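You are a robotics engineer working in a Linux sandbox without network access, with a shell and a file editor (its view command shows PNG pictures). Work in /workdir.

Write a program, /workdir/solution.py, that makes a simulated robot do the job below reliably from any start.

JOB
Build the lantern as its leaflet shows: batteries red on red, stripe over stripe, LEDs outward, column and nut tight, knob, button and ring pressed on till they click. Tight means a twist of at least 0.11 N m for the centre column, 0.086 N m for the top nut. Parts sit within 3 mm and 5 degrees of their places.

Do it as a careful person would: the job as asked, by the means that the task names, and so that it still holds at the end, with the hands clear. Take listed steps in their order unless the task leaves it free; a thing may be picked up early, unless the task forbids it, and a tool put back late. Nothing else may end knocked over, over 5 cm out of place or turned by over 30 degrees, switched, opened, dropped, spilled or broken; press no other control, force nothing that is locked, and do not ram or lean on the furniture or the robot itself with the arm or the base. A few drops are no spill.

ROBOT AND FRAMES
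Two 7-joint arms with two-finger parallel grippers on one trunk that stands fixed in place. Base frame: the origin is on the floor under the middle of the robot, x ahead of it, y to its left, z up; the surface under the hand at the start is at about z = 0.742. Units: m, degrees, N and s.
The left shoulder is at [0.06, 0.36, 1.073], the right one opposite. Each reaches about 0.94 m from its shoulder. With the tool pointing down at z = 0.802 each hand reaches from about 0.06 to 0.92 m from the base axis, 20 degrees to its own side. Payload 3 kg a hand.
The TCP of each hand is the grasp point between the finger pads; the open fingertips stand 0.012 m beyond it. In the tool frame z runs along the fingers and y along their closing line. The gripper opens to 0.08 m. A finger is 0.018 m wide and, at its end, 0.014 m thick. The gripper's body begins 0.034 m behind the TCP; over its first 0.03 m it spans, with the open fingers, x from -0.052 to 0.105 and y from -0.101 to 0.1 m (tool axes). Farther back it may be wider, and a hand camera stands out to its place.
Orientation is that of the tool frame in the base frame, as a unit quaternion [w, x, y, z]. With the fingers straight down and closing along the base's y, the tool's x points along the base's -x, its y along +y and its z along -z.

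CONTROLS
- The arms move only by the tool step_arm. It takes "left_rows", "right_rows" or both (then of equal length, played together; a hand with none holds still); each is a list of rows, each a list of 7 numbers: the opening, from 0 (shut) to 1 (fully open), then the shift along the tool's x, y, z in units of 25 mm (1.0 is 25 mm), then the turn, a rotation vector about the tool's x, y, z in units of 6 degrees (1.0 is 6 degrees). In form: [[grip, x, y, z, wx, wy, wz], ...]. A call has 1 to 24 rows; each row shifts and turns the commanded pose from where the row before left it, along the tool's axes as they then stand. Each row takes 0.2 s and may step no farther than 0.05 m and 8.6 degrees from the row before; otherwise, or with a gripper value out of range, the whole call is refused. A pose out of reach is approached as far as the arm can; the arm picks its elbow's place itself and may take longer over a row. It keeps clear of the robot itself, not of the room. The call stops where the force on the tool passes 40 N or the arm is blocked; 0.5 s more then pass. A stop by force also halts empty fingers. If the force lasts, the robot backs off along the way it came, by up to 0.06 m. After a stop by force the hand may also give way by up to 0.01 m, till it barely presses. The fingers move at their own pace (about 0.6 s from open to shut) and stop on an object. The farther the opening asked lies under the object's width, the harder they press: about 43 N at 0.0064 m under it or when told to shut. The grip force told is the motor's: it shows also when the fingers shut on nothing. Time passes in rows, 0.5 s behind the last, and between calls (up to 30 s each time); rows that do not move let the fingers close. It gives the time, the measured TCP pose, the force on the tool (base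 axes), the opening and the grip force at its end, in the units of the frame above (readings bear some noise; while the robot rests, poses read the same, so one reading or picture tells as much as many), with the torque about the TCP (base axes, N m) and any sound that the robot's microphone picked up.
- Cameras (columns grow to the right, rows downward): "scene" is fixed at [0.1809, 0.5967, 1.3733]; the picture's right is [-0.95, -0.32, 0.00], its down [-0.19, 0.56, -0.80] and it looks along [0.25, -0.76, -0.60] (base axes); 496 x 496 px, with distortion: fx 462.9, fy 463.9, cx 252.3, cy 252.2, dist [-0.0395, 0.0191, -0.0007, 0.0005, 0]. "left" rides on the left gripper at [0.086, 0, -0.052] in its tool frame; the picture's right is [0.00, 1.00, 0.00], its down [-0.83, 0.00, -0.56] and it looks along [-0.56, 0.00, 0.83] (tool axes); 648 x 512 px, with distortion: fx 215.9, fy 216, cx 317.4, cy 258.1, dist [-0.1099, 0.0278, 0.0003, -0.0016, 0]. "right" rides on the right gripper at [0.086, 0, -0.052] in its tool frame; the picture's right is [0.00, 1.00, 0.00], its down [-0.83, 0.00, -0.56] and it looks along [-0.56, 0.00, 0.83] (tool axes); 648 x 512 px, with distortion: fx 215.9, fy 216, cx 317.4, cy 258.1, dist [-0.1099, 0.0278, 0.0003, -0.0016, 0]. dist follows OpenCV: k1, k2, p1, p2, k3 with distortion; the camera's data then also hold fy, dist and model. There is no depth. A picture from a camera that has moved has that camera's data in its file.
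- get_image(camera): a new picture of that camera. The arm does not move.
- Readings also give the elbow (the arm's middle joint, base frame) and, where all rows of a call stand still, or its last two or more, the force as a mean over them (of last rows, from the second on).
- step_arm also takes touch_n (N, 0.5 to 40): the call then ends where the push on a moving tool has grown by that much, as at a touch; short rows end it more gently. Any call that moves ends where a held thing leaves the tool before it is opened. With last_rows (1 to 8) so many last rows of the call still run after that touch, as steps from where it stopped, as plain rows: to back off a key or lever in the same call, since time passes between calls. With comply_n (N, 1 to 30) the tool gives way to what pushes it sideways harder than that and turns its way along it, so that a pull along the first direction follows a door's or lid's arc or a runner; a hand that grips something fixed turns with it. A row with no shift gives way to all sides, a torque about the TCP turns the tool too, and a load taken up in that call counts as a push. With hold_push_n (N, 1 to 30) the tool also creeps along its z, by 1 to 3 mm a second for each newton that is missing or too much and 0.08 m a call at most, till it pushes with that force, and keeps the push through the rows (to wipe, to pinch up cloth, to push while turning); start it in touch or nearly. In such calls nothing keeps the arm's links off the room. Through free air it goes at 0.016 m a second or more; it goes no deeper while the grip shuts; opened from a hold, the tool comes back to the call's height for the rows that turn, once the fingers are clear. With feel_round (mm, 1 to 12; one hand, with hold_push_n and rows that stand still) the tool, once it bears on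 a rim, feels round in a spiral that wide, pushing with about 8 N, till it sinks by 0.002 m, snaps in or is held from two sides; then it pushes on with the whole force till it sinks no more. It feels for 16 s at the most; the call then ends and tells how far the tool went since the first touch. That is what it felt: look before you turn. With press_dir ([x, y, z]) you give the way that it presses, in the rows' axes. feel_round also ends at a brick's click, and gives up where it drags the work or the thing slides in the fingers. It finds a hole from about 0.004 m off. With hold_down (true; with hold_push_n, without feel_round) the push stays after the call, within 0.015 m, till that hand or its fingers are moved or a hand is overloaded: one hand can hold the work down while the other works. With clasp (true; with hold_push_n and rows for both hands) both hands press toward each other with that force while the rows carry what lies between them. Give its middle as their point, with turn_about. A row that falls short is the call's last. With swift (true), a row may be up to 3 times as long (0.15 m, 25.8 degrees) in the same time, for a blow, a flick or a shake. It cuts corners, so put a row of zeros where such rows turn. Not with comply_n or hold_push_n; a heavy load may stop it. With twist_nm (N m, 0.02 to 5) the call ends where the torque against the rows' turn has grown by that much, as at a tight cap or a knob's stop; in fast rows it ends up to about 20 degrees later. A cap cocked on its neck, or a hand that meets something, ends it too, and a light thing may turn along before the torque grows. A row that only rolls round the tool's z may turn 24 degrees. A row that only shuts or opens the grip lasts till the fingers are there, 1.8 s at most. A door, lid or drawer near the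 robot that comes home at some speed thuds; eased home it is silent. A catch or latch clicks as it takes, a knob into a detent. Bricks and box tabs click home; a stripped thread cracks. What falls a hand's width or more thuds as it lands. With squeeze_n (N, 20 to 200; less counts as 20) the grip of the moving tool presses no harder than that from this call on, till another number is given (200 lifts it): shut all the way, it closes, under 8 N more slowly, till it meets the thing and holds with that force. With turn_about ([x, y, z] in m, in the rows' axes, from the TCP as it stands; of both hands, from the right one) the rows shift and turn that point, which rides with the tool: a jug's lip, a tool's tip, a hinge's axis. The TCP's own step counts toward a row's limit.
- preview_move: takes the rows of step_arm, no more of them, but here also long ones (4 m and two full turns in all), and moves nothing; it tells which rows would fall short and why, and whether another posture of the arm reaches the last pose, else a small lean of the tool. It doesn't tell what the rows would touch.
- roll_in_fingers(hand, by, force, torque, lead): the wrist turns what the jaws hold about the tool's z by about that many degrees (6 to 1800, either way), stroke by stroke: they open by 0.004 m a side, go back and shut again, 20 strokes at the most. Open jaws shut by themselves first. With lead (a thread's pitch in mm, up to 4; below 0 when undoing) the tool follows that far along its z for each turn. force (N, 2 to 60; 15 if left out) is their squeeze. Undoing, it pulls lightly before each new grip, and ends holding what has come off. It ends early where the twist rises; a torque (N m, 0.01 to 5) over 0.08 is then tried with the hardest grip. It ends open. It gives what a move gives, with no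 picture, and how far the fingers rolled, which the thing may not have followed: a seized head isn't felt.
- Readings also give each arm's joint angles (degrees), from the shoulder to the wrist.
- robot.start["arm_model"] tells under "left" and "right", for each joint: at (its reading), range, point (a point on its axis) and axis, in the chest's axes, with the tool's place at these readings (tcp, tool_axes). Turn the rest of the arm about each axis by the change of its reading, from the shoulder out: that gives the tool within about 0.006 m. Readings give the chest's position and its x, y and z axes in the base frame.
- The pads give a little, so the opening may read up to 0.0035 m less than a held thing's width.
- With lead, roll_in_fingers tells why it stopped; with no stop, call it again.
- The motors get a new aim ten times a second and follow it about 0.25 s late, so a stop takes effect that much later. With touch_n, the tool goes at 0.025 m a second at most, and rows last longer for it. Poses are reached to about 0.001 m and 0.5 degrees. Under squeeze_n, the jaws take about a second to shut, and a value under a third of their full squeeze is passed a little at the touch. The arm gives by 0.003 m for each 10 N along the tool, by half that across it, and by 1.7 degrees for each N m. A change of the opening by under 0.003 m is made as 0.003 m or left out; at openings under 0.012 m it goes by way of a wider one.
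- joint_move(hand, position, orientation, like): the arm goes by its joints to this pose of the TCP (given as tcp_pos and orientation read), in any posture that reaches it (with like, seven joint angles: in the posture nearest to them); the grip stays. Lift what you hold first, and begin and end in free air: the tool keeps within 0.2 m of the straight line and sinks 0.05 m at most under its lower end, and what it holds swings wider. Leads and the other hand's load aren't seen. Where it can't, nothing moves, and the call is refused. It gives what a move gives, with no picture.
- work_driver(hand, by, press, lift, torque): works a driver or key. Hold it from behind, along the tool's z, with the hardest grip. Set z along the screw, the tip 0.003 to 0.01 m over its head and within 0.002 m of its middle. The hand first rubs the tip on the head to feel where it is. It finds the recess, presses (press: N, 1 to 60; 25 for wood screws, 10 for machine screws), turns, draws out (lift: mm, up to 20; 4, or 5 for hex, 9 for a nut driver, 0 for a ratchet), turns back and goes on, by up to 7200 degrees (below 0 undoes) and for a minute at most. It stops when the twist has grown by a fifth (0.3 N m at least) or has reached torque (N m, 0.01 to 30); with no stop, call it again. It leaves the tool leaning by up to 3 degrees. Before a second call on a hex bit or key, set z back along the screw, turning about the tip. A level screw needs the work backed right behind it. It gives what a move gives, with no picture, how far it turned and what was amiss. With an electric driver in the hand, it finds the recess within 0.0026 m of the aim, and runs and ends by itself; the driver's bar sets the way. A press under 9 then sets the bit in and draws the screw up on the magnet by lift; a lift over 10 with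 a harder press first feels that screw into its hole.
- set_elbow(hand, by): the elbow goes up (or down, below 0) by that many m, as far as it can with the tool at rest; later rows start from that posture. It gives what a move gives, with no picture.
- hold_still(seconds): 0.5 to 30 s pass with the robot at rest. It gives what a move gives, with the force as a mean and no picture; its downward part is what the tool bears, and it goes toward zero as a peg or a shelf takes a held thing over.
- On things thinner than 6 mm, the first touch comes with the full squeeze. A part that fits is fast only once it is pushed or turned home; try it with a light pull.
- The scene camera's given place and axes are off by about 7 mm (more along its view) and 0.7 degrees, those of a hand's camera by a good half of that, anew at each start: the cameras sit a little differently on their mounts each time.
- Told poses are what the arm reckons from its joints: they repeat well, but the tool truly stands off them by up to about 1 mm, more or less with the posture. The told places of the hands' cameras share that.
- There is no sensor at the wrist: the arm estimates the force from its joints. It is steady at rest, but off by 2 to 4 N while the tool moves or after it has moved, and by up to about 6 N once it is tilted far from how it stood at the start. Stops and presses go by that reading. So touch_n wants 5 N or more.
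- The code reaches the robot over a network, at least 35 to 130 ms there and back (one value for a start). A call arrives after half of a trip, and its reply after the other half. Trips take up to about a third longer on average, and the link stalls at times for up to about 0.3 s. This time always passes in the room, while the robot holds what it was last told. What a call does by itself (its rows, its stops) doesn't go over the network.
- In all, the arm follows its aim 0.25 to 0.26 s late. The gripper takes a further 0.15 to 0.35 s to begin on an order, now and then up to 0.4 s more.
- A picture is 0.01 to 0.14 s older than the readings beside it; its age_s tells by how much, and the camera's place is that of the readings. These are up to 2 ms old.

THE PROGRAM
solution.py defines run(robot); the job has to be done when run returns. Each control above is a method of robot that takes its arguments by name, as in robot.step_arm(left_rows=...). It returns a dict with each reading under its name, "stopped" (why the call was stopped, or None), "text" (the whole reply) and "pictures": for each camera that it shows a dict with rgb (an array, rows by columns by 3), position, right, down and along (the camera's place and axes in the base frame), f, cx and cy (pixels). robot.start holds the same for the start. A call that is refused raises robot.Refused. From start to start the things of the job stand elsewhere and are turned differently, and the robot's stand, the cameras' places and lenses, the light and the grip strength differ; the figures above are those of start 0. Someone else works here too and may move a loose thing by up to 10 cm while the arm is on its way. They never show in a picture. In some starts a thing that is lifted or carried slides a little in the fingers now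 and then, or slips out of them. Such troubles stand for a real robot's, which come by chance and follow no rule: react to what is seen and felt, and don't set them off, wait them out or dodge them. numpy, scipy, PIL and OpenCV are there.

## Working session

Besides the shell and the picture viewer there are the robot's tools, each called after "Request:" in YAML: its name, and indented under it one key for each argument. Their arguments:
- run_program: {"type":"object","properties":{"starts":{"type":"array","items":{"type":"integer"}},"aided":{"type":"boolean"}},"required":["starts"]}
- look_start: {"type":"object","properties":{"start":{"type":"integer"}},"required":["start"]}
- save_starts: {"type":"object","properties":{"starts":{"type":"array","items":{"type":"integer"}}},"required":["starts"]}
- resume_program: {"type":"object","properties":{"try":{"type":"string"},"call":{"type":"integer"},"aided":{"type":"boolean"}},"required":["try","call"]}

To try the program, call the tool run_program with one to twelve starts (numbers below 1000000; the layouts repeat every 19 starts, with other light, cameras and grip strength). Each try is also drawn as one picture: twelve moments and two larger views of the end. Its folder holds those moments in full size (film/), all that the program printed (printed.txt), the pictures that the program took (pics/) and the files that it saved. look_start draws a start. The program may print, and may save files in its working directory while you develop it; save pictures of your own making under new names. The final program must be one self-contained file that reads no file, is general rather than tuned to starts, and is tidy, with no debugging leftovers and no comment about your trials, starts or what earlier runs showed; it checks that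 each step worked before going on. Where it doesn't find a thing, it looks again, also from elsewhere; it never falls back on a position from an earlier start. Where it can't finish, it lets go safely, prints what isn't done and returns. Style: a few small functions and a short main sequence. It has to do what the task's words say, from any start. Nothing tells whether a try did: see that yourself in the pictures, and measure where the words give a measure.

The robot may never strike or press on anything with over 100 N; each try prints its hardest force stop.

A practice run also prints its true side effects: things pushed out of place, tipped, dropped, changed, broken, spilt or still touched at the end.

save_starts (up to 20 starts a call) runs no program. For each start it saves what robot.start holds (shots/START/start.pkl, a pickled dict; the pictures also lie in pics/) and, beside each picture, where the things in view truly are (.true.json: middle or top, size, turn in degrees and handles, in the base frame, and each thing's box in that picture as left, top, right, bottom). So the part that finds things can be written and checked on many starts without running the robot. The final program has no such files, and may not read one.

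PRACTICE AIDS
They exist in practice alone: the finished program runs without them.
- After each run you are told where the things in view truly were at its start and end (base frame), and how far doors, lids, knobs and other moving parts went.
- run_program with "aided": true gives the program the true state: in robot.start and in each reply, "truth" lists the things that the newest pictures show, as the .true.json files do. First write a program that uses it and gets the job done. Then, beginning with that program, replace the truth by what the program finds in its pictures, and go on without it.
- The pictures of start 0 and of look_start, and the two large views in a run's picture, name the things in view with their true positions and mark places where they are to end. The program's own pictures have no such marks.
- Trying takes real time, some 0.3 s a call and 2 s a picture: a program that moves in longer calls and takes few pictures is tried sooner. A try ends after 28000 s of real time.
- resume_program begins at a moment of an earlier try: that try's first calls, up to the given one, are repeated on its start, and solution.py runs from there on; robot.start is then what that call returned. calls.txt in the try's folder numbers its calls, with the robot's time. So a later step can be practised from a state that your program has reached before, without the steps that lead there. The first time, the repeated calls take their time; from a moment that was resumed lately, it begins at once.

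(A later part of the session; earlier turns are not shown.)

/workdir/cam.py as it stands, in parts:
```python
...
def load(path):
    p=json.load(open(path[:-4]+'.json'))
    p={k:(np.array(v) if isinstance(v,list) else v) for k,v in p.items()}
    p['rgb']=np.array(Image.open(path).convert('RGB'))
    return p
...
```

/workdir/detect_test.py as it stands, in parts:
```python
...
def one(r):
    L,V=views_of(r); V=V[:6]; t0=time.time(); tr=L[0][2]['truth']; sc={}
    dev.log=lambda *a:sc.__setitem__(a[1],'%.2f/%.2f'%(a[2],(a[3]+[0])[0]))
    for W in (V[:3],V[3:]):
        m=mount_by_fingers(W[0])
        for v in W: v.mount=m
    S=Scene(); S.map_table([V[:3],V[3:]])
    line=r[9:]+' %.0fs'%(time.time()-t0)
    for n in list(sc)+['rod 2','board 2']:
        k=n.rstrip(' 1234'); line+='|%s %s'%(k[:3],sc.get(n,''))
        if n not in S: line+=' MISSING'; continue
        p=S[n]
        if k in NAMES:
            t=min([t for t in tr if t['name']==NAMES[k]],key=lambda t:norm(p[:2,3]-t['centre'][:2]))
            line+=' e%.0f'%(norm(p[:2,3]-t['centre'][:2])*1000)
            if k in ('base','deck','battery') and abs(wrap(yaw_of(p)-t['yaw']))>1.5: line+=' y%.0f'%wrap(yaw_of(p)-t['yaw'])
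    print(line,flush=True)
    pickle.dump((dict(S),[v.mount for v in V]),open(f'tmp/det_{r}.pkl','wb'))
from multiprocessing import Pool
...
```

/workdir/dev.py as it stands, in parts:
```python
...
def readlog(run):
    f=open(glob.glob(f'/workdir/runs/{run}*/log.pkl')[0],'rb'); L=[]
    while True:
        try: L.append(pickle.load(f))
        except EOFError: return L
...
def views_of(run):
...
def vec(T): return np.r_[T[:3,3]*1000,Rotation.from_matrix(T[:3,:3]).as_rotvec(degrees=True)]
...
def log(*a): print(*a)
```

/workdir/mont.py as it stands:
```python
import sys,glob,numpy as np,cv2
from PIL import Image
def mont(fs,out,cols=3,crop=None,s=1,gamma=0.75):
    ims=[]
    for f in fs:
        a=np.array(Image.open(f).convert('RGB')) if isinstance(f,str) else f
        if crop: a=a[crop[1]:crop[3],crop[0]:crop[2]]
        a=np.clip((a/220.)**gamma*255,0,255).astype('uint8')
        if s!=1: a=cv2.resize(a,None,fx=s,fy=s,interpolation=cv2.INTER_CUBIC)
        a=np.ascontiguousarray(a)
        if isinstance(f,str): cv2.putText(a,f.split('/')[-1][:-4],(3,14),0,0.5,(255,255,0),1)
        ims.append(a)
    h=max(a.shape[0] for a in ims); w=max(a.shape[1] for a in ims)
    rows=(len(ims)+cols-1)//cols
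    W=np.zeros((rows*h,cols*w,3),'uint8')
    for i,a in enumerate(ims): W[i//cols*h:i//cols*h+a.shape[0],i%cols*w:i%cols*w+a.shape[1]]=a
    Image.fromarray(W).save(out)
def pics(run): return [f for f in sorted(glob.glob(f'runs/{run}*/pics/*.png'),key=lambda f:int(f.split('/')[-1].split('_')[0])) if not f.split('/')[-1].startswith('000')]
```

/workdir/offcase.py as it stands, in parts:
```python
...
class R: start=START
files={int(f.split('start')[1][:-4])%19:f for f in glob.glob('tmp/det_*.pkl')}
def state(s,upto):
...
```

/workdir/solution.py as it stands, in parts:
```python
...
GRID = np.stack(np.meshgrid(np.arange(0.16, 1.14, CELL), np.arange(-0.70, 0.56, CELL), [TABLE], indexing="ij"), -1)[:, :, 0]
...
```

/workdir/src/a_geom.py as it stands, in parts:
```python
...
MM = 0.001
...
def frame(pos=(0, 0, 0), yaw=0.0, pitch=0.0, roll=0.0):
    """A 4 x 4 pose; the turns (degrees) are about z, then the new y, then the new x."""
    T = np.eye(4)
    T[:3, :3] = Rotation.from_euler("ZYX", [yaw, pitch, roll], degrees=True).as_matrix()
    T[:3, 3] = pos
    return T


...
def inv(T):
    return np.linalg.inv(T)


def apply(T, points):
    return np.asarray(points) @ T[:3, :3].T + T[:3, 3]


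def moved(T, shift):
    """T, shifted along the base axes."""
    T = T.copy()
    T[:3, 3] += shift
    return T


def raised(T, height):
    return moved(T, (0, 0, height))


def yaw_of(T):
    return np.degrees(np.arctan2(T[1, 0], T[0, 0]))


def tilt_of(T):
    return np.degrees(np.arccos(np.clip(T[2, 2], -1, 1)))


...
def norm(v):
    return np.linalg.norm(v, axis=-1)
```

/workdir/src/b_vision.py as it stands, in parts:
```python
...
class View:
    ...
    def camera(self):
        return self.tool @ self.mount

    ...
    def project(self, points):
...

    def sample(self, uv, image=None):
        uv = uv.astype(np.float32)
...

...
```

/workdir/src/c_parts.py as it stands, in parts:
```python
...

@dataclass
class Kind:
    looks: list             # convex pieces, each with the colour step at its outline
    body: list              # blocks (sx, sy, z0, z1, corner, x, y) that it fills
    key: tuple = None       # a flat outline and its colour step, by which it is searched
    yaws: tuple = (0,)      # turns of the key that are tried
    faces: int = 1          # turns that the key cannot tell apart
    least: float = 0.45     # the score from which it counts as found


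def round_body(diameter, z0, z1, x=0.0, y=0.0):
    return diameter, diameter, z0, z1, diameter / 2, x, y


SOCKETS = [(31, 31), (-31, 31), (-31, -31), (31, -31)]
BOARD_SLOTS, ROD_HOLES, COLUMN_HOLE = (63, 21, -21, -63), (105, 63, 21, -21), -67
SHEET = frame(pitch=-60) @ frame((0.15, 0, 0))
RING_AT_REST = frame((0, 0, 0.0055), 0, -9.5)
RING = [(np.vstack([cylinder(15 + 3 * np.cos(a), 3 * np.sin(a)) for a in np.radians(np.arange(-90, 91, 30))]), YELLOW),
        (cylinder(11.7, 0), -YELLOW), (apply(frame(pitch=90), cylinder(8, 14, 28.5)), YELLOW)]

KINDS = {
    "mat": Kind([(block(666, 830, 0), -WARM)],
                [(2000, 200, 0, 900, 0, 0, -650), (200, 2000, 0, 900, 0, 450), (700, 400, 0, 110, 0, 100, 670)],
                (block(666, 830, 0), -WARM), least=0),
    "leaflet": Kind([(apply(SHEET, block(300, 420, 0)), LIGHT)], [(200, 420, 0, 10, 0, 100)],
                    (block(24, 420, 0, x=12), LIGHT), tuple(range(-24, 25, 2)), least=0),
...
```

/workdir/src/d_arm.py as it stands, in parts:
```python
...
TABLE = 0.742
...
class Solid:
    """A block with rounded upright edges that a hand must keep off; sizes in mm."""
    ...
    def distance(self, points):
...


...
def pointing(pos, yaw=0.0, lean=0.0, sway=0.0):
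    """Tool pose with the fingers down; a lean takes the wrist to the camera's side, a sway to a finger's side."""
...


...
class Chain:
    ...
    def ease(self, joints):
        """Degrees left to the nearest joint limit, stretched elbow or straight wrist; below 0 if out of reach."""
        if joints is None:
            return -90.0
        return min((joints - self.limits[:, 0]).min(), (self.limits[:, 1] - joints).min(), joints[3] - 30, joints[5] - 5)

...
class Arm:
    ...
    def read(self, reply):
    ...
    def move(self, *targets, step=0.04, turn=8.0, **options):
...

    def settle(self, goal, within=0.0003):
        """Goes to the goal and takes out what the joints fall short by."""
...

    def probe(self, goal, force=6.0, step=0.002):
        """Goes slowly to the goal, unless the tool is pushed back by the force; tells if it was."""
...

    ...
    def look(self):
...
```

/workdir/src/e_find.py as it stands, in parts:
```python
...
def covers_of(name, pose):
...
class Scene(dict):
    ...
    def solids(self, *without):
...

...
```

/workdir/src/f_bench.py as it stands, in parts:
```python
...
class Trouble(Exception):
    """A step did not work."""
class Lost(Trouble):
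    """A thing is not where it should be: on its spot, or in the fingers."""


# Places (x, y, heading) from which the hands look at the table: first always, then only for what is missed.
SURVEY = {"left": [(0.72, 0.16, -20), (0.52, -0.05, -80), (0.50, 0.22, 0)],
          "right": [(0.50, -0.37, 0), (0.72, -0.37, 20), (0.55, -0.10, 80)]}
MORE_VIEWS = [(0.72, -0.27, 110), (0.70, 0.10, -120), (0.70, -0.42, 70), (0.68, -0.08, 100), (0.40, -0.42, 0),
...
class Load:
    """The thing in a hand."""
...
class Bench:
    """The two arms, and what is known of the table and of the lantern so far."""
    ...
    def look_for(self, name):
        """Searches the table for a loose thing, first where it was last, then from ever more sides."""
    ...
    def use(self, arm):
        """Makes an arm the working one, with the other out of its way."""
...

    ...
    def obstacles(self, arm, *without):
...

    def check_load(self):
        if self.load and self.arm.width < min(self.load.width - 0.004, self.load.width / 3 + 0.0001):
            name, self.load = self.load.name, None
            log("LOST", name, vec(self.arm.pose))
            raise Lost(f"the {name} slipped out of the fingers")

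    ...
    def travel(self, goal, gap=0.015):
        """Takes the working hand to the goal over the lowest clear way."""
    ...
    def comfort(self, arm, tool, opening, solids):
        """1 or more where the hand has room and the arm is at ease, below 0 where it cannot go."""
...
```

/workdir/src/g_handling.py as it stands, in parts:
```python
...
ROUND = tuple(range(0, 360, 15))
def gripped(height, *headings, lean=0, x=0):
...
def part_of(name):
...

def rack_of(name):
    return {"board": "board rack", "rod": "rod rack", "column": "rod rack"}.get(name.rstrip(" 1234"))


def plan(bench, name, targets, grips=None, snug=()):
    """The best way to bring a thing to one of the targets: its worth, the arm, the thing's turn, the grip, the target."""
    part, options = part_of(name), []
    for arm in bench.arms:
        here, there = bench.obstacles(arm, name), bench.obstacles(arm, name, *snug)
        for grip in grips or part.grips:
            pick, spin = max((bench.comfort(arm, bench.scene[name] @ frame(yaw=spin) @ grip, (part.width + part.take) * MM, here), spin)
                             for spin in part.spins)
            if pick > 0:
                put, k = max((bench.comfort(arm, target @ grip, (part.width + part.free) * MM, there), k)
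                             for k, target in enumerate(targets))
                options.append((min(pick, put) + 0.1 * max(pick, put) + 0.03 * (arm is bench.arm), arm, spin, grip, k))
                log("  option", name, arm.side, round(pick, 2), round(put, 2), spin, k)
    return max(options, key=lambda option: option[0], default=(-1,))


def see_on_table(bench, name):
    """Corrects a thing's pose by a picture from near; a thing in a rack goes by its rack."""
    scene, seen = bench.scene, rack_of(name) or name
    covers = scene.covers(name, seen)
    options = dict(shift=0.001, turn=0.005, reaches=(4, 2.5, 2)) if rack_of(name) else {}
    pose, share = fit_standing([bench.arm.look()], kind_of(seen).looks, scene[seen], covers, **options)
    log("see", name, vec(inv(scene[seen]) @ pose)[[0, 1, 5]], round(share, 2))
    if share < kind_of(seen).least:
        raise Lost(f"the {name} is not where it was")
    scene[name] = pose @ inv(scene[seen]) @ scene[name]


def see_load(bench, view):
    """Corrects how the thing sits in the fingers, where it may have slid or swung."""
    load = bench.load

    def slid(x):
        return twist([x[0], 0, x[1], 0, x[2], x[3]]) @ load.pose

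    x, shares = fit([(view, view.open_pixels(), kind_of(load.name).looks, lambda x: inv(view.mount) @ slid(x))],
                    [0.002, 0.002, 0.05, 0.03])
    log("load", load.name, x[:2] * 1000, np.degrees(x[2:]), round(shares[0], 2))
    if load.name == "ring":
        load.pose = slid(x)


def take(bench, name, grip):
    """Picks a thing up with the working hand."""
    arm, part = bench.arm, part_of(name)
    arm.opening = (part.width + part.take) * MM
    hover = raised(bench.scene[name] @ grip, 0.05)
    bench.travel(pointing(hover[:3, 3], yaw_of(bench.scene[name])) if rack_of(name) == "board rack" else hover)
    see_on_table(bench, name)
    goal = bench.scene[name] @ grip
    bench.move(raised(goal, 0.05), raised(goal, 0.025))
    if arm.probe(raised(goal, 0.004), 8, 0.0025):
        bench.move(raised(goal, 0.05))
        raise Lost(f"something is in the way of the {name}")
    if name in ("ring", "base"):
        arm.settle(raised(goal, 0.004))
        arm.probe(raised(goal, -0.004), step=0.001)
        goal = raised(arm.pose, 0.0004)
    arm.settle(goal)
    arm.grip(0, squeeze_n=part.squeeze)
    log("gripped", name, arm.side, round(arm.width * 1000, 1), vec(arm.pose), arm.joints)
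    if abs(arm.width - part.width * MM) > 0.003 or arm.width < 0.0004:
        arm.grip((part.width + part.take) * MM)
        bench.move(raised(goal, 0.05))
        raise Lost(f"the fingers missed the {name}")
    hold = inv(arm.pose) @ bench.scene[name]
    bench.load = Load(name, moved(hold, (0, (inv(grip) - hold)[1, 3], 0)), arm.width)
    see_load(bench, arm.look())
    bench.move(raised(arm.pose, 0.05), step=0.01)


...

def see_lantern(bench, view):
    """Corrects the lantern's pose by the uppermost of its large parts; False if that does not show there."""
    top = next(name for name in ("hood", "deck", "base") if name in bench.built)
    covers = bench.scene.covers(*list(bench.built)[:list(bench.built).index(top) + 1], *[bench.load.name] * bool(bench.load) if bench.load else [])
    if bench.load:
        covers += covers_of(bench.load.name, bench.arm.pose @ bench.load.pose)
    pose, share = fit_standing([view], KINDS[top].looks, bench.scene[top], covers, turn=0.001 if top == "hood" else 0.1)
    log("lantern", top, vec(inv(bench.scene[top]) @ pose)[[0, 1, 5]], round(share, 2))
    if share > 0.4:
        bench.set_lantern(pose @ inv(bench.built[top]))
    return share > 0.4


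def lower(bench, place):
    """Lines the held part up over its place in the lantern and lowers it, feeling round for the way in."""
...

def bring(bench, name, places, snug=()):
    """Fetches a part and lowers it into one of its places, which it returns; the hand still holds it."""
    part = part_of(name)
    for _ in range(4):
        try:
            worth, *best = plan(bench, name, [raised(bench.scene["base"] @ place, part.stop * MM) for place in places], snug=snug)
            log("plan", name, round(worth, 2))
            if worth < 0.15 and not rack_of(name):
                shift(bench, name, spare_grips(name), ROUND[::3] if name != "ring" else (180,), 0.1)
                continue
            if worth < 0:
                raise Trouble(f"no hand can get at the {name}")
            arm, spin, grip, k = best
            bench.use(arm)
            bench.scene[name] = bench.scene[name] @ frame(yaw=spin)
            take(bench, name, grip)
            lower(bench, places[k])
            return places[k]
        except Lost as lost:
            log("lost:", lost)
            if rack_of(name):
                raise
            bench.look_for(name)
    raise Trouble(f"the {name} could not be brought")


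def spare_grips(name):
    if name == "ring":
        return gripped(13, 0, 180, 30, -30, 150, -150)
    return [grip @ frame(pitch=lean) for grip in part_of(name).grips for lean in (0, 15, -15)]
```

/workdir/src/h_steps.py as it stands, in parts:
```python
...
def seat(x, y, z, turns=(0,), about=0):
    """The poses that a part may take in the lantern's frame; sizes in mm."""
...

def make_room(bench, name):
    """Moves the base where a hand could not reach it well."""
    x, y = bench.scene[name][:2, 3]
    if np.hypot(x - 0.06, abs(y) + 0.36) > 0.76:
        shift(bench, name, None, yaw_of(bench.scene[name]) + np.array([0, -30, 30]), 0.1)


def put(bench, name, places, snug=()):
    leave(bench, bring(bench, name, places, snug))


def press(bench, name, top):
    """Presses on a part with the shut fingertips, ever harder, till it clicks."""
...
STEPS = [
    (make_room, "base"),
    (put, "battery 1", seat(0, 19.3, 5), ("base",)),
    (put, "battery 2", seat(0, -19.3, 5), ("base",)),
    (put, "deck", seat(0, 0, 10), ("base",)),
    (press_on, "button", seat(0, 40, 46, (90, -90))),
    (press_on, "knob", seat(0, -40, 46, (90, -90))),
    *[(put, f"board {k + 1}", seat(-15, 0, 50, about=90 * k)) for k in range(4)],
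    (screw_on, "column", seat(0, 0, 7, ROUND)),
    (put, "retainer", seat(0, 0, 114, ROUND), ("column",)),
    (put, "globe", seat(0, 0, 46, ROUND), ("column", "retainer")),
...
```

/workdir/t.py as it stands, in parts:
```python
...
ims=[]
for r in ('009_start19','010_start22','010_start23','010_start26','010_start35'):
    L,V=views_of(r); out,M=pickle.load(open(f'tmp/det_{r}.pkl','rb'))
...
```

View /workdir/tmp/a.png

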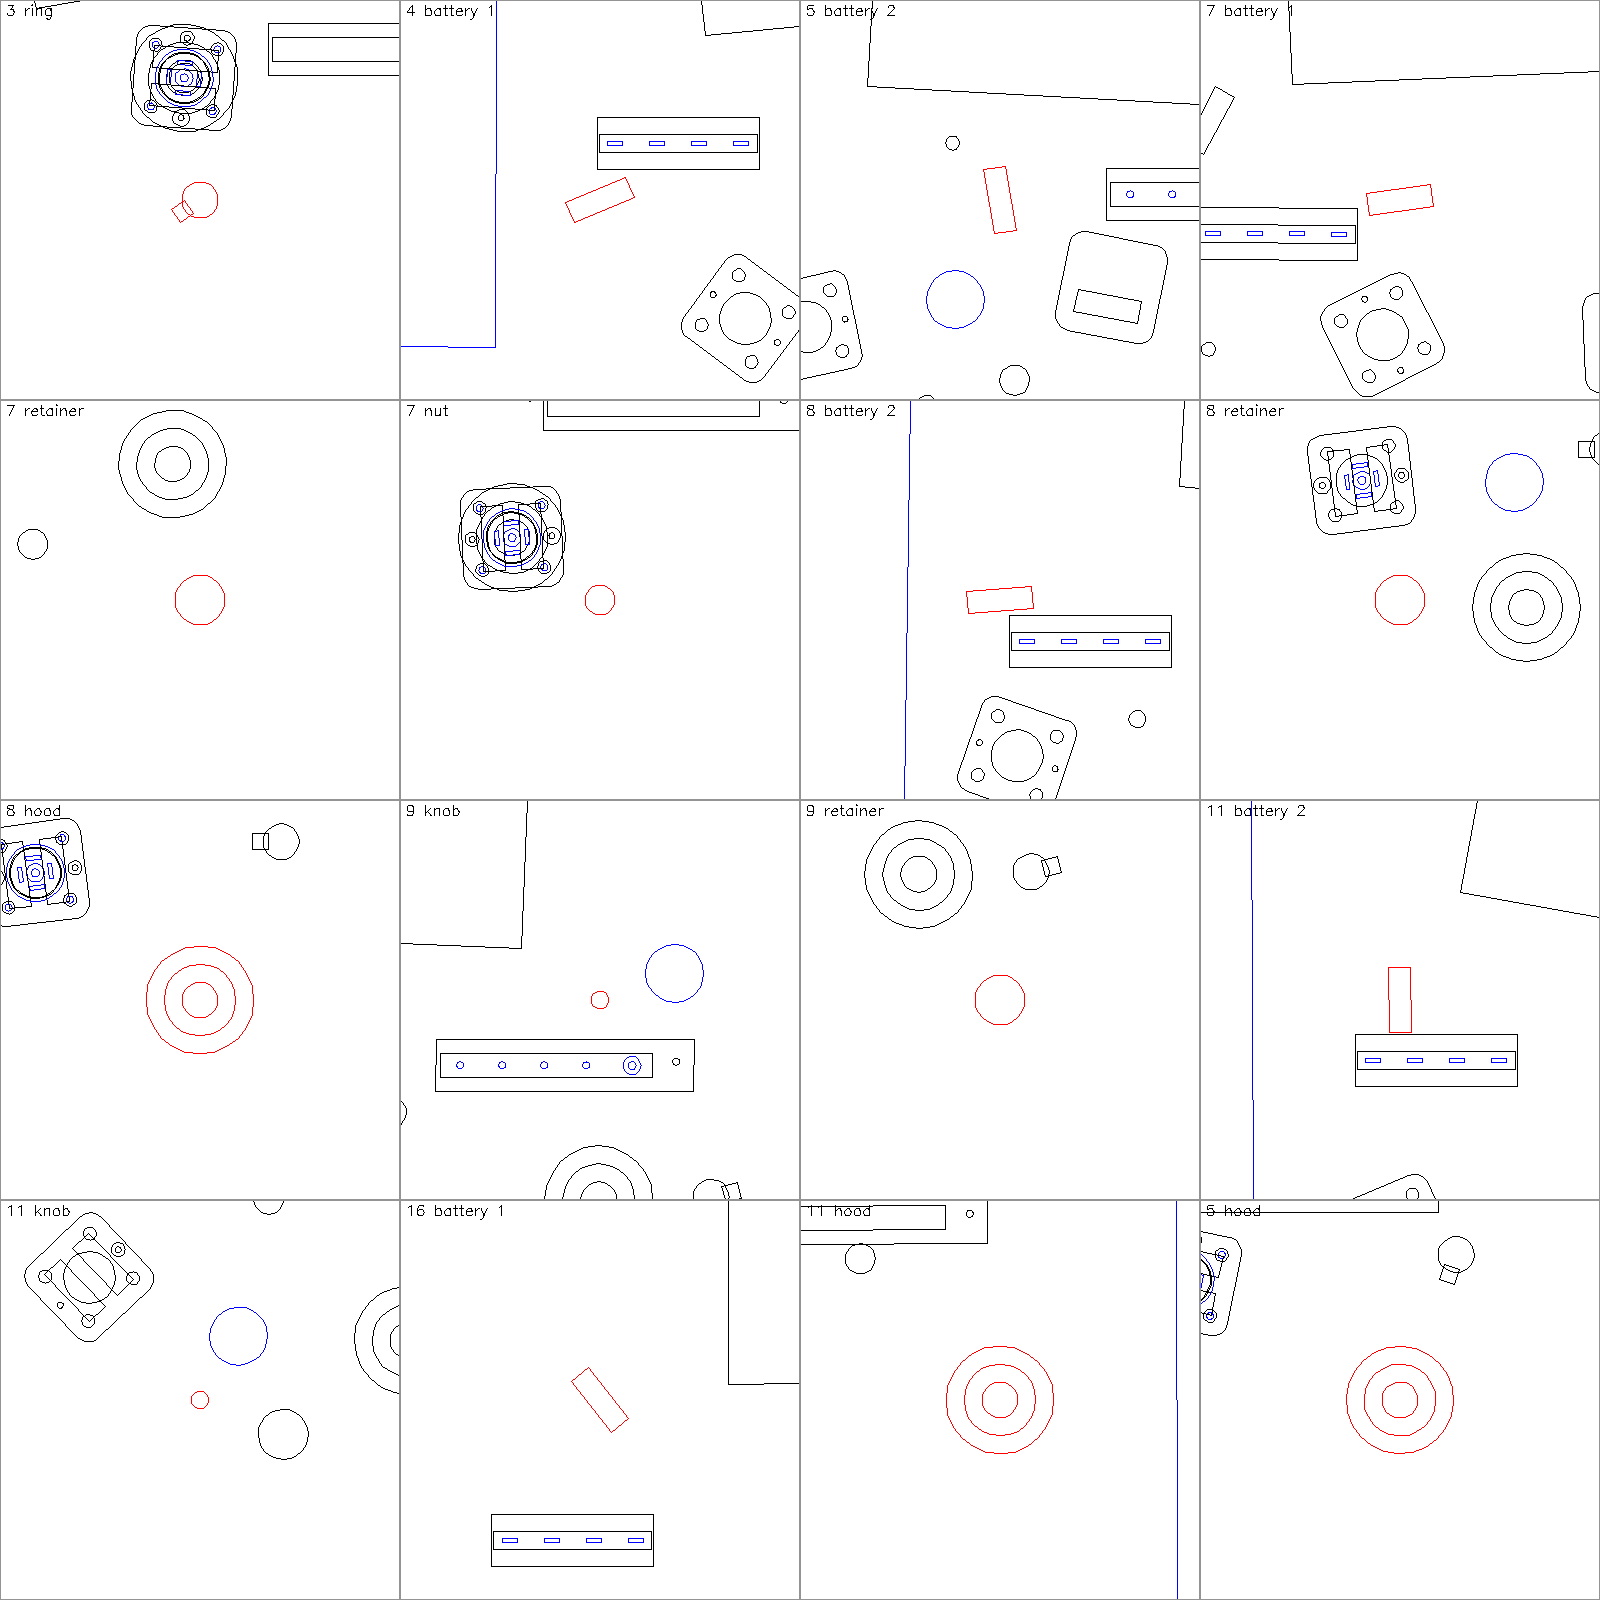

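```bash
cd /workdir && python3 - <<'E'
from dev import *
ims=[]
for r in ['010_start27','010_start23','010_start30']:
    L,V=views_of(r); S,M=pickle.load(open(f'tmp/det_{r}.pkl','rb'))
    for v,m in zip(V,M): v.mount=m
    for v in (V[0],V[2]):
        u,w=np.meshgrid(np.arange(900,300,-1.),np.arange(500,-350,-1.))
        P=apply(S['mat'],np.stack([w,u,0*u],-1)*MM)
        im=np.clip(v.sample(v.project(P))[...,:3],0,255).astype('uint8').copy()
        for y in range(400,900,100): cv2.line(im,(900-y,0),(900-y,15),(255,0,0)); cv2.putText(im,str(y),(900-y-12,28),0,0.4,(255,0,0))
        for x in range(-300,500,100): cv2.putText(im,str(x),(560,500-x),0,0.4,(255,0,0))
        c=apply(inv(S['mat']),v.camera[:3,3])*1000; cv2.putText(im,str(c.round()),(5,840),0,0.5,(255,0,0))
        ims.append(im)
mont(ims,'tmp/a.png',3)
E
```

```text
(no output)
```

View /workdir/tmp/a.png

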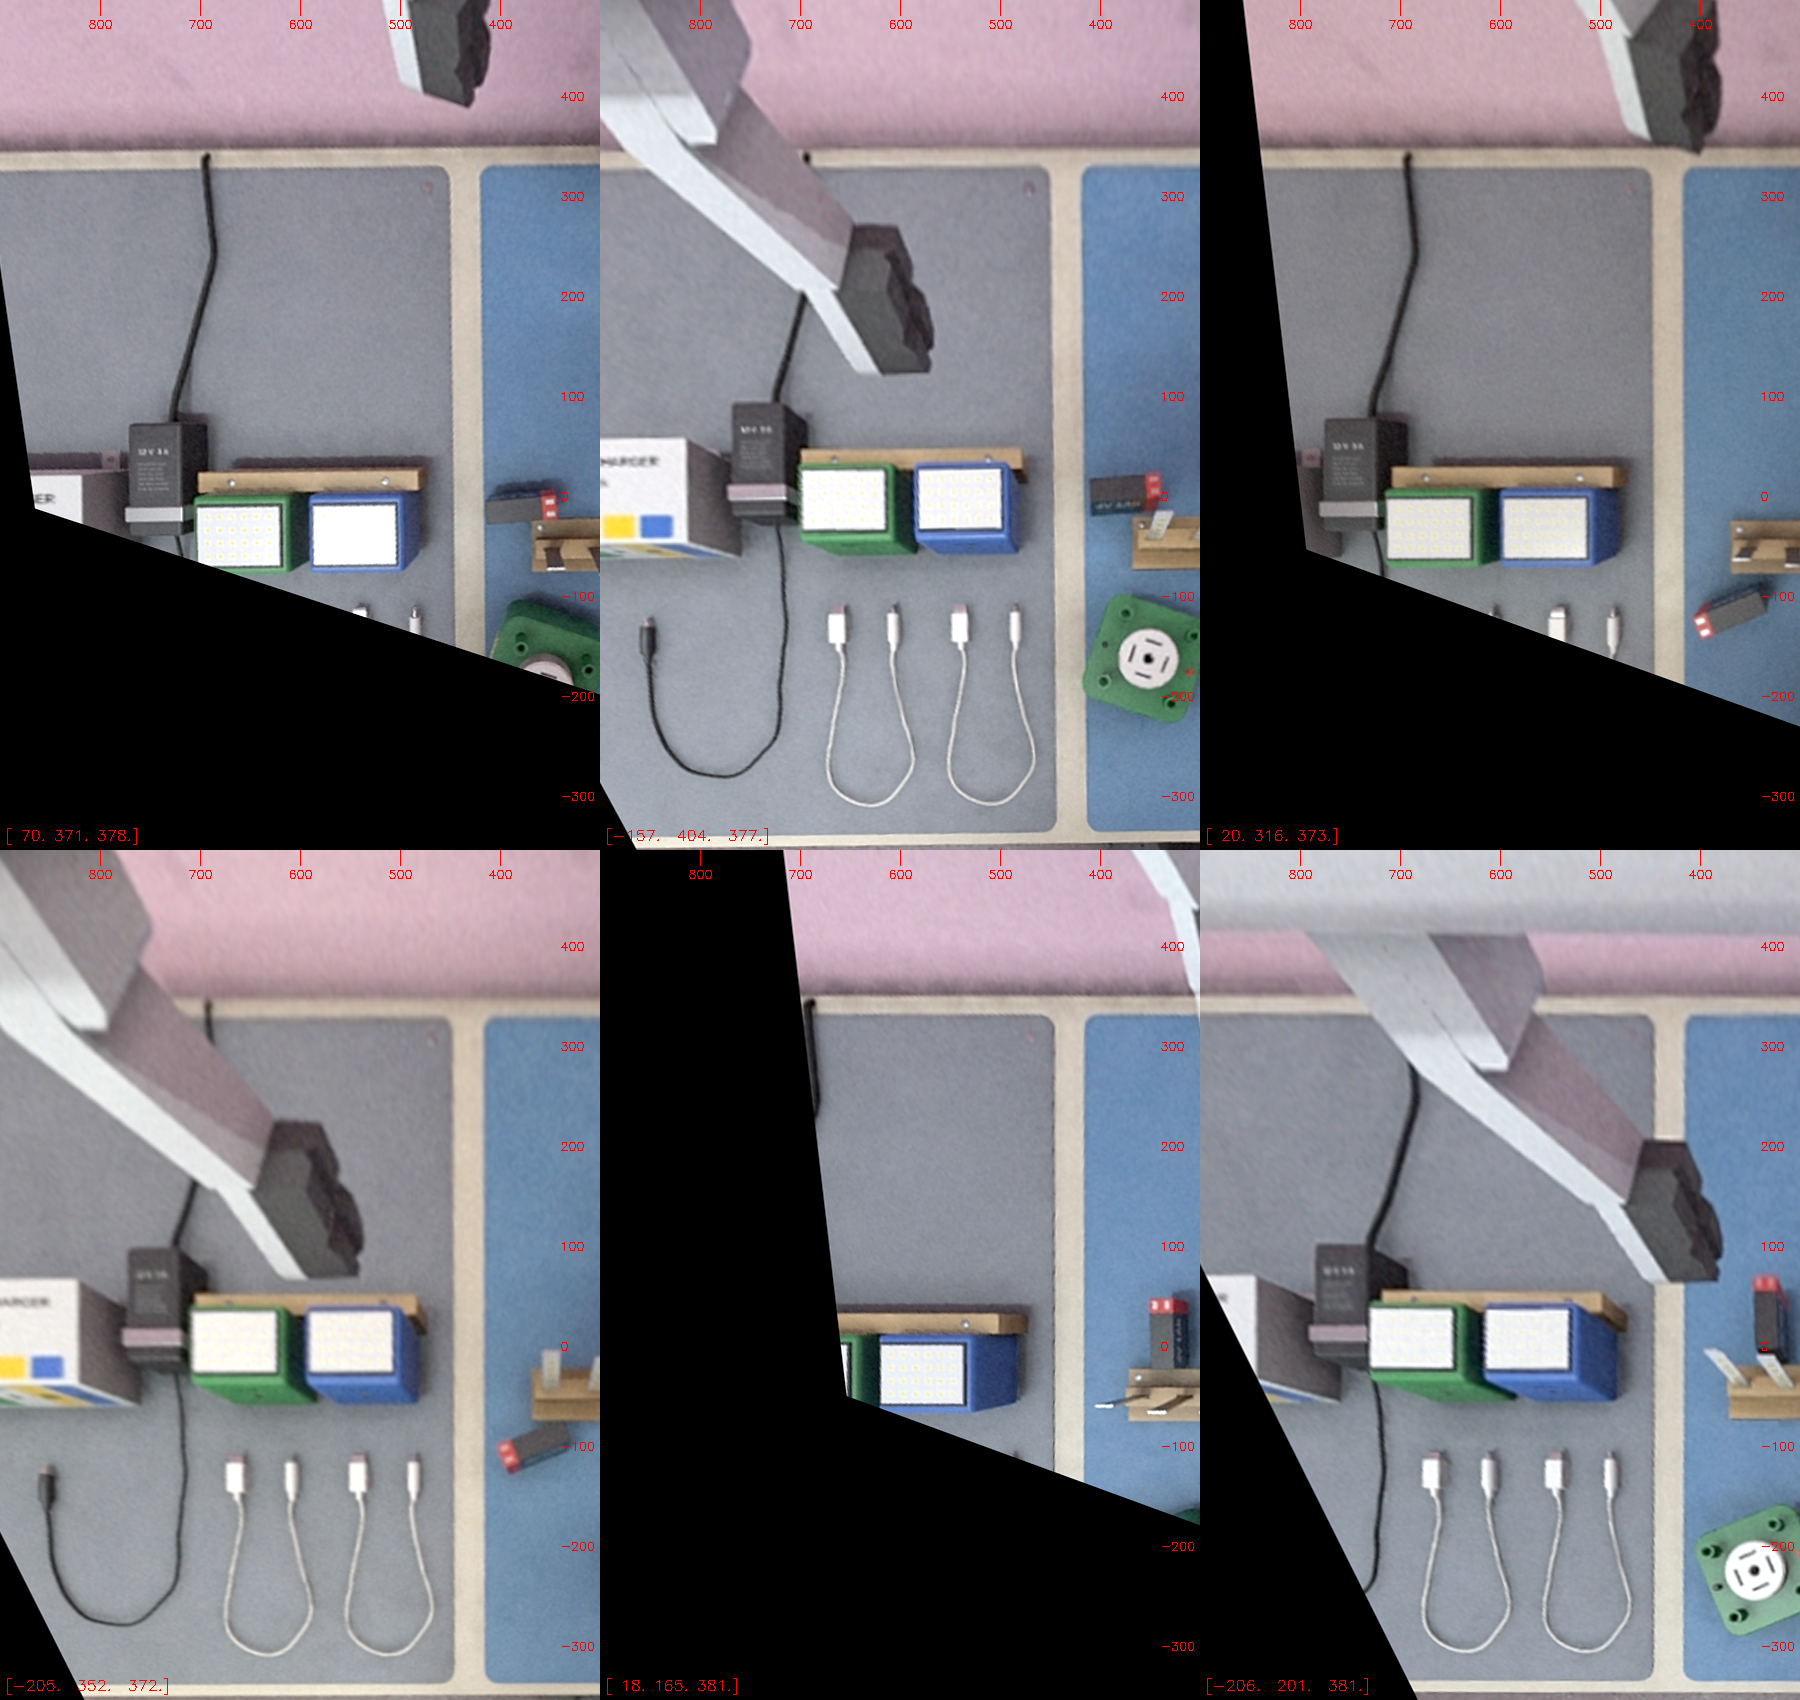

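```bash
cd /workdir && python3 - <<'E'
p='src/c_parts.py'; s=open(p).read()
s=s.replace("[(2000, 200, 0, 900, 0, 0, -650), (200, 2000, 0, 900, 0, 450), (700, 400, 0, 110, 0, 100, 670)],",
"[(2000, 200, 0, 900, 0, 0, -650), (200, 2000, 0, 900, 0, 450), (700, 400, 0, 10, 0, 0, 650),\n                 (140, 400, 0, 55, 0, -15, 673), (700, 400, 0, 120, 0, 0, 880)],")
open(p,'w').write(s)
p='src/d_arm.py'; s=open(p).read()
s=s.replace("joints[3] - 30, joints[5] - 5)","joints[3] - 30, joints[5] + 5)")
open(p,'w').write(s)
p='src/g_handling.py'; s=open(p).read()
a=s.index('def plan('); b=s.index('def see_on_table')
s=s[:a]+'''@dataclass
class Plan:
    worth: float = -1.0     # about 1 if it is easy, below 0 if it cannot be done
    arm: Arm = None
    grip: np.ndarray = None
    spin: float = 0.0       # the turn that the thing is taken to have
    target: int = 0


def plan(bench, name, targets, grips=None, snug=(), without=()):
    """The best way to bring a thing to one of the targets; snug are those things that it fits into there."""
    part, best = part_of(name), Plan()
    for arm in bench.arms:
        here, there = bench.obstacles(arm, name, *without), bench.obstacles(arm, name, *snug)
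        for grip in grips or part.grips:
            wide = width_of(name, grip) + part.take * MM
            pick, spin = max((bench.comfort(arm, bench.scene[name] @ frame(yaw=spin) @ grip, wide, here), spin) for spin in part.spins)
            if pick > max(best.worth - 0.2, 0):
                put, k = max((bench.comfort(arm, target @ grip, wide + (part.free - part.take) * MM, there), k)
                             for k, target in enumerate(targets))
                worth = min(pick, put) + 0.1 * max(pick, put) + 0.03 * (arm is bench.arm) - 0.003 * abs(tilt_of(grip) - tilt_of(part.grips[0]))
                best = max(best, Plan(worth, arm, grip, spin, k), key=lambda option: option.worth)
    return best


'''+s[b:]
s=s.replace('''def rack_of(name):''','''def width_of(name, grip):
    """The width between the pads; a battery can also be taken across."""
    return 0.0215 if name.startswith("battery") and abs(grip[1, 1]) > 0.7 else part_of(name).width * MM


def rack_of(name):''')
a=s.index('def take('); b=s.index('def see_lantern')
s=s[:a]+'''def take(bench, name, plan):
    """Picks a thing up."""
    arm, grip, part, width = plan.arm, plan.grip, part_of(name), width_of(name, plan.grip)
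    bench.use(arm)
    bench.scene[name] = bench.scene[name] @ frame(yaw=plan.spin)
    arm.opening = min(width + part.take * MM, 0.08)
    hover = raised(bench.scene[name] @ grip, 0.05)
    bench.travel(pointing(hover[:3, 3], yaw_of(bench.scene[name])) if rack_of(name) == "board rack" else hover)
    see_on_table(bench, name)
    goal = bench.scene[name] @ grip
    bench.move(raised(goal, 0.05), raised(goal, 0.025))
    if arm.probe(raised(goal, 0.004), 8, 0.0025):
        bench.move(raised(goal, 0.05))
        raise Lost(f"something is in the way of the {name}")
    if name in ("ring", "base"):
        arm.settle(raised(goal, 0.004))
        arm.probe(raised(goal, -0.004), step=0.001)
        log("floor", (arm.pose - goal)[:3, 3] * 1000)
        goal = raised(goal, (arm.pose - goal)[2, 3] + 0.0004)
    arm.settle(goal)
    arm.grip(0, squeeze_n=part.squeeze)
    log("gripped", name, arm.side, round(arm.width * 1000, 1), vec(arm.pose), arm.joints)
    if abs(arm.width - width) > 0.003 or arm.width < 0.0004:
        arm.grip(min(width + part.take * MM, 0.08))
        bench.move(raised(goal, 0.05))
        raise Lost(f"the fingers missed the {name}")
    hold = inv(arm.pose) @ bench.scene[name]
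    bench.load = Load(name, moved(hold, (0, (inv(grip) - hold)[1, 3], 0)), arm.width)
    see_load(bench, arm.look())
    bench.move(raised(arm.pose, 0.05), step=0.01)


def let_go(bench, pose):
    """Opens the fingers on a thing that now stands at the pose, and draws the hand back."""
    arm, load = bench.arm, bench.load
    bench.load, bench.scene[load.name] = None, pose
    arm.grip(min(load.width + part_of(load.name).free * MM, 0.08))
    bench.move(arm.pose @ frame((0, 0, -0.05)), step=0.01)


def free_spots(bench, name):
    """The freest spots on the table: for the base between the arms, for a part in easy reach of either."""
    spots = GRID[::10, ::10].reshape(-1, 3)
    spots = spots[Solid(bench.scene["mat"], 540, 680, -10, 10).distance(spots) < 0]
    gaps = np.min([solid.distance(spots + (0, 0, height)) - height / 3 for solid in bench.scene.solids(name)
                   for height in (0, 0.1)], axis=0)
    worth = np.minimum(gaps, 0.11) - 0.01 * norm(spots - bench.scene[name][:3, 3])
    reach = [norm((spots - arm.chain.points[0])[:, :2]) for arm in bench.arms]
    if name == "base":
        easy = [(np.maximum(*reach) < 0.72) & (np.abs(spots[:, 1]) < 0.13) & (spots[:, 0] > 0.36)]
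    else:
        easy = [(r > 0.42) & (r < 0.66) & (np.abs(spots[:, 1] - arm.home[1, 3] / 2) < 0.2) for r, arm in zip(reach, bench.arms)]
    return [spots[np.argmax(worth - ~mask)] for mask in easy]


def spare_grips(name):
    """Grips that only serve to move a thing over the table."""
    grips = {"ring": gripped(13, 0, 180, 30, -30, 150, -150), "battery": gripped(30, 0, 90, 180, -90)}
    return [raised(grip, abs(lean) / 10 * MM) @ frame(pitch=lean) for grip in grips.get(name.rstrip(" 12"), part_of(name).grips)
            for lean in ((0,) if name == "base" else (0, 12, -12, 25, -25))]


def shift(bench, name):
    """Moves a thing to a free spot on the table; False if no hand can do so."""
    yaws = (yaw_of(bench.scene[name]),) if name == "base" else (180, 135, 225) if name == "ring" else ROUND[::3]
    targets = [frame(spot, yaw) for spot in free_spots(bench, name) for yaw in yaws]
    way = plan(bench, name, targets, spare_grips(name))
    log("shift", name, vec(targets[way.target]), round(way.worth, 2))
    if way.worth > 0.1:
        take(bench, name, way)
        goal = targets[way.target] @ inv(bench.load.pose)
        bench.travel(raised(goal, 0.025))
        bench.arm.probe(raised(goal, -0.003))
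        log("set down", (bench.arm.pose - goal)[:3, 3] * 1000)
        bench.check_load()
        let_go(bench, targets[way.target])
    return way.worth > 0.1


'''+s[b:]
a=s.index('def bring(')
s=s[:a]+'''def bring(bench, name, places, snug=()):
    """Fetches a part and lowers it into one of its places, which it returns; the hand still holds it."""
    for _ in range(5):
        targets = [raised(bench.scene["base"] @ place, part_of(name).stop * MM) for place in places]
        way = plan(bench, name, targets, snug=snug)
        log("plan", name, round(way.worth, 2))
        try:
            if way.worth < 0.25 and free_up(bench, name, lambda other: plan(bench, name, targets, None, snug, [other]).worth):
                continue
            if way.worth < 0:
                raise Trouble(f"no hand can get at the {name}")
            take(bench, name, way)
            lower(bench, places[way.target])
            return places[way.target]
        except Lost as lost:
            log("lost:", lost)
            if rack_of(lost.name):
                raise
            bench.look_for(lost.name)
    raise Trouble(f"the {name} could not be brought")


def free_up(bench, name, worth_without):
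    """Moves a part that is hard to get at, or else a loose thing that stands in its way."""
    if not rack_of(name) and shift(bench, name):
        return True
    near = [other for other in LOOSE if other not in (name, *bench.built)
            and norm((bench.scene[other] - bench.scene[name])[:3, 3]) < 0.2]
    return any(worth_without(other) > 0.25 and shift(bench, other) for other in near)
'''
s=s.replace('raise Lost(f"something is in the way of the {name}")','raise Lost(name, "cannot be reached")')
s=s.replace('raise Lost(f"the fingers missed the {name}")','raise Lost(name, "was missed by the fingers")')
s=s.replace('raise Lost(f"the {name} is not where it was")','raise Lost(name, "is not where it was")')
s=s.replace('''    covers = bench.scene.covers(*list(bench.built)[:list(bench.built).index(top) + 1], *[bench.load.name] * bool(bench.load) if bench.load else [])
    if bench.load:
        covers += covers_of(bench.load.name, bench.arm.pose @ bench.load.pose)
''','''    load = bench.load
    covers = bench.scene.covers(*list(bench.built)[:list(bench.built).index(top) + 1], load.name)
    covers += covers_of(load.name, bench.arm.pose @ load.pose)
''')
open(p,'w').write(s)
p='src/f_bench.py'; s=open(p).read()
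s=s.replace('''    """A thing is not where it should be: on its spot, or in the fingers."""
''','''    """A thing is not where it should be: on its spot, or in the fingers."""

    def __init__(self, name, how):
        super().__init__(f"the {name} {how}")
        self.name = name
''')
s=s.replace('raise Lost(f"the {name} slipped out of the fingers")','raise Lost(name, "slipped out of the fingers")')
open(p,'w').write(s)
p='src/h_steps.py'; s=open(p).read()
a=s.index('def make_room('); b=s.index('def put(')
s=s[:a]+'''def make_room(bench, name):
    """Moves the base between the arms, if one of them could not reach it well."""
    for _ in range(4):
        x, y = bench.scene[name][:2, 3]
        try:
            if abs(y) < 0.16 and np.hypot(x - 0.06, abs(y) + 0.36) < 0.745 or not shift(bench, name):
                return
        except Lost:
            bench.look_for(name)


'''+s[b:]
s=s.replace('''seat(-15, 0, 50, about=90 * k)) for k in range(4)]''','''seat(-15, 0, 50, about=90 * k), [f"board {j + 1}" for j in range(4)]) for k in range(4)]''')
s=s.replace('''ROUND), ("column",)),''','''ROUND), ("column",)),''')
open(p,'w').write(s)
E
cat > offplan.py <<'E'
from dev import *
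import dev
START=readlog('011')[0][2]
class R: start=START
def one(f):
    S0,M=pickle.load(open(f,'rb')); s=int(f.split('start')[1][:-4])%19
    out=['%2d '%s]
    dev.log=lambda *a: out.append(' [shift %s %s %.2f]'%(a[1],a[2][:2].round(),a[3])) if a[0]=='shift' else None
    B=Bench(R); B.scene.update(S0); t0=time.time()
    if 'knob' not in B.scene: B.scene['knob']=frame((0.73,-0.3,TABLE))
    def take(B,name,way): B.arm=way.arm; B.load=Load(name,inv(way.grip),0); out.append('|%s %s%.2f'%(name[:3],way.arm.side[0],way.worth))
    def let_go(B,pose): B.scene[B.load.name]=pose; B.load=None
    dev.take=take; dev.let_go=let_go; dev.lower=lambda *a:None; B.travel=lambda g:None; B.check_load=lambda:None
    for a in B.arms: a.probe=lambda *a:None
    if 'move' in sys.argv: dev.shift(B,'base')
    make_room(B,'base')
    try:
      for st in STEPS[1:]:
        name,places=st[1:3]; snug=st[3] if len(st)>3 else ('deck',) if st[0] is press_on else ()
        put(B,name,places,snug)
    except Trouble as e: out.append(str(e))
    print(''.join(out),'%.0fs'%(time.time()-t0),flush=True)
from multiprocessing import Pool
cv2.setNumThreads(1)
with Pool(2) as P: P.map(one,sorted(glob.glob('tmp/det_*.pkl')),1)
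E
OMP_NUM_THREADS=1 python3 offplan.py; OMP_NUM_THREADS=1 python3 offplan.py move
```

```text
 0 |bat l1.31|bat r1.06|dec r1.18|but l1.35|kno l1.38|boa l1.38|boa l1.38|boa r1.34|boa r1.43|col r1.46|ret l1.39|glo r1.39|rod r1.06|rod r1.00|rod r0.49|rod r1.07|hoo r1.24|nut r1.12|rin r1.37 3s
 1 |bat l1.41|bat l1.40|dec l1.25|but l1.38|kno r1.34|boa l1.33|boa l1.39|boa l1.39|boa l1.03|col r1.43|ret r1.42|glo r1.42|rod r1.02|rod r1.08|rod r1.05|rod r0.96|hoo r1.39|nut r1.34|rin r1.33 4s
 2 |bat l0.52|bat r1.33|dec l0.41|but l1.35|kno l1.33|boa l1.36|boa l1.36|boa l1.37|boa l1.38|col r1.43|ret r1.38|glo r1.42|rod l1.01|rod l1.09|rod r1.06|rod r1.05|hoo l1.36|nut l1.39|rin r0.81 3s
 3 |bat l0.58|bat l0.86|dec r1.19|but l0.68|kno l1.35|boa l1.35|boa l1.35|boa l1.36|boa l1.09|col r1.41|ret l1.37|glo l1.43|rod l1.09|rod r1.06|rod r1.04|rod l1.00|hoo l1.39|nut r1.36 [shift ring [340. -20.] 0.67]|rin l0.67|rin l1.39 3s
 4 |bat l0.93|bat r0.82|dec r1.21|but r1.34|kno l1.32|boa l1.37|boa l1.38|boa l0.59|boa r1.40|col r1.46|ret l1.38|glo l1.40|rod r1.05|rod r1.03|rod r0.72|rod r1.06|hoo r1.39|nut l1.36|rin r1.26 3s
 6 |bat l1.34|bat r1.33|dec r1.24|but r1.27|kno r1.39|boa l1.32|boa l1.35|boa l1.35|boa l1.38|col r1.41|ret r1.35|glo l1.41|rod r1.00|rod l1.03|rod l1.09|rod r1.05|hoo l1.36|nut l1.39|rin l0.99 2s
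 5 |bat l1.09 [shift battery 2 [ 420. -140.] 1.36]|bat l1.36|bat l1.33|dec r1.18|but l1.34|kno l1.36|boa l1.37|boa l1.33|boa l1.37|boa l1.40|col r1.43|ret r1.36|glo r1.43|rod r1.03|rod r0.93|rod r1.05|rod r1.09|hoo r0.98|nut l1.36|rin r1.29 5s
 7  [shift base [ 380. -120.] 1.41]|bas l1.41 [shift battery 1 [420. 120.] 1.33]|bat l1.33|bat l1.09|bat l1.32|dec l1.21|but r1.28|kno r0.99|boa l1.35|boa l1.38|boa l0.36|boa l1.37|col r1.28|ret r0.58|glo r1.27|rod r1.05|rod r0.98|rod r0.69|rod r1.00|hoo r1.22|nut l1.17|rin r1.32 3s
 9 |bat l0.75|bat r1.32|dec l1.23|but l1.40 [shift knob [460.  80.] -1.00]no hand can get at the knob 1s
 8  [shift base [360. -60.] 1.39]|bas l1.39|bat l1.30|bat l1.33|dec r1.14|but l1.31|kno l1.33|boa l0.67|boa l1.36|boa l1.38|boa l1.40|col r1.38|ret l1.38|glo r0.96|rod r0.91|rod r1.00|rod r1.06|rod r0.99 [shift hood [ 540. -160.] 1.30]|hoo l1.30|hoo l1.38|nut r1.31|rin r1.34 4s
16  [shift base [620. -80.] 1.37]|bas r1.37 [shift battery 1 [ 480. -240.] 1.33]|bat l1.33|bat l1.35|bat r1.34|dec r1.22|but r1.35|kno r0.70|boa l1.36|boa l1.40|boa l0.77|boa l1.37|col r1.43|ret r0.31|glo r1.44|rod r1.09|rod r1.04|rod r0.94|rod r1.04|hoo r1.39|nut r1.18|rin r1.39 3s
11 |bat l1.32 [shift battery 2 [460. 160.] 1.37]|bat l1.37|bat r1.31|dec r1.17|but r0.80 [shift knob [420. 140.] 0.98]|kno l0.98|kno r1.28|boa l1.33|boa l1.36|boa l1.37|boa l1.38|col r1.42|ret l1.37|glo l1.39|rod l1.07|rod l1.08|rod r1.03|rod r1.00|hoo r0.87|nut r0.99|rin r1.37 4s
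 0  [shift base [ 560. -100.] 1.41]|bas l1.41|bat l1.35|bat r1.06|dec r1.19|but l1.34|kno l1.38|boa l1.38|boa l1.38|boa r1.33|boa r1.40|col r1.46|ret l1.39|glo r1.39|rod r1.07|rod r1.01|rod r0.44|rod r1.07|hoo r1.24|nut l1.36|rin r1.35 3s
 1  [shift base [660.  20.] 1.45]|bas l1.45|bat l1.41|bat l1.40|dec l1.25|but l1.38|kno r1.34|boa l1.33|boa l1.39|boa l1.39|boa l1.03|col r1.43|ret r1.42|glo r1.42|rod r1.02|rod r1.08|rod r1.05|rod r0.96|hoo r1.39|nut r1.34|rin r1.33 3s
 2  [shift base [540.  40.] 1.40]|bas l1.40|bat l0.52|bat r1.33|dec l0.41|but l1.35|kno l1.33|boa l1.36|boa l1.36|boa l1.37|boa l1.38|col r1.43|ret r1.39|glo r1.42|rod l1.01|rod l1.09|rod r1.06|rod r1.04|hoo l1.36|nut l1.39|rin r0.81 3s
 3  [shift base [520.  40.] 1.40]|bas l1.40|bat l0.67|bat l0.86|dec r1.19|but l1.31|kno l1.34|boa l1.35|boa l1.35|boa l1.36|boa l1.09|col r1.41|ret l1.37|glo l1.44|rod l1.09|rod r1.06|rod r1.05|rod l0.99|hoo l1.39|nut r1.36 [shift ring [320.   0.] 1.28]|rin r1.28|rin r1.37 4s
 4  [shift base [ 600. -100.] 1.44]|bas l1.44|bat l0.93|bat r0.83|dec r1.21|but r1.34|kno l1.32|boa l1.37|boa l1.38|boa l0.59|boa r1.40|col r1.46|ret l1.38|glo l1.40|rod r1.06|rod r1.03|rod r0.73|rod r1.06|hoo r1.39|nut l1.36|rin r1.26 3s
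 6  [shift base [600.  60.] 1.42]|bas r1.42|bat l1.35|bat r1.33|dec r1.25|but r1.27|kno r1.39|boa l1.32|boa l1.35|boa l1.35|boa l1.38|col r1.41|ret r1.39|glo l1.41|rod l1.00|rod l1.06|rod l1.09|rod r1.05|hoo l1.36|nut l1.39 [shift ring [400.   0.] 1.33]|rin r1.33|rin r1.39 4s
 5  [shift base [ 420. -120.] 1.41]|bas l1.41|bat l1.13 [shift battery 2 [ 540. -220.] 1.37]|bat l1.37|bat l1.35|dec l1.16|but l1.34|kno l1.36|boa l1.37|boa l1.33|boa l1.37|boa l1.40|col r1.38|ret r1.36|glo l1.41|rod r0.97|rod r0.93|rod r1.00|rod r1.07|hoo r0.98 [shift nut [580.   0.] 1.26]|nut l1.26|nut l1.39|rin r1.27 6s
 7  [shift base [ 380. -120.] 1.41]|bas l1.41 [shift battery 1 [420. 120.] 1.33]|bat l1.33|bat l1.09|bat l1.32|dec l1.21|but r1.28|kno r0.99|boa l1.35|boa l1.38|boa l0.36|boa l1.37|col r1.28|ret r0.58|glo r1.27|rod r1.05|rod r0.98|rod r0.69|rod r1.00|hoo r1.22|nut l1.17|rin r1.32 3s
 9  [shift base [600. -20.] 1.45]|bas l1.45|bat l0.75|bat r1.32|dec l1.23|but l1.40 [shift knob [440.  80.] -1.00]no hand can get at the knob 1s
 8  [shift base [360. -60.] 1.39]|bas l1.39|bat l1.30|bat l1.33|dec r1.14|but l1.31|kno l1.33|boa l0.67|boa l1.36|boa l1.38|boa l1.40|col r1.38|ret l1.38|glo r0.96|rod r0.91|rod r1.00|rod r1.06|rod r0.99 [shift hood [ 540. -160.] 1.30]|hoo l1.30|hoo l1.38|nut r1.31|rin r1.34 4s
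16  [shift base [620. -80.] 1.37]|bas r1.37 [shift battery 1 [ 480. -240.] 1.33]|bat l1.33|bat l1.35|bat r1.34|dec r1.22|but r1.35|kno r0.70|boa l1.36|boa l1.40|boa l0.77|boa l1.37|col r1.43|ret r0.31|glo r1.44|rod r1.09|rod r1.04|rod r0.94|rod r1.04|hoo r1.39|nut r1.18|rin r1.39 3s
11  [shift base [440.  80.] 1.39]|bas l1.39|bat r1.35 [shift battery 2 [620. 100.] 1.34]|bat l1.34|bat l1.29|dec r1.16|but l1.28 [shift knob [620. 100.] 1.02]|kno l1.02|kno l1.34|boa l1.36|boa l1.36|boa l1.37|boa l1.38|col r1.43|ret l1.36|glo l1.39|rod l1.05|rod l1.06|rod r1.04|rod r1.02|hoo r0.87|nut r0.99|rin r1.38 4s
```

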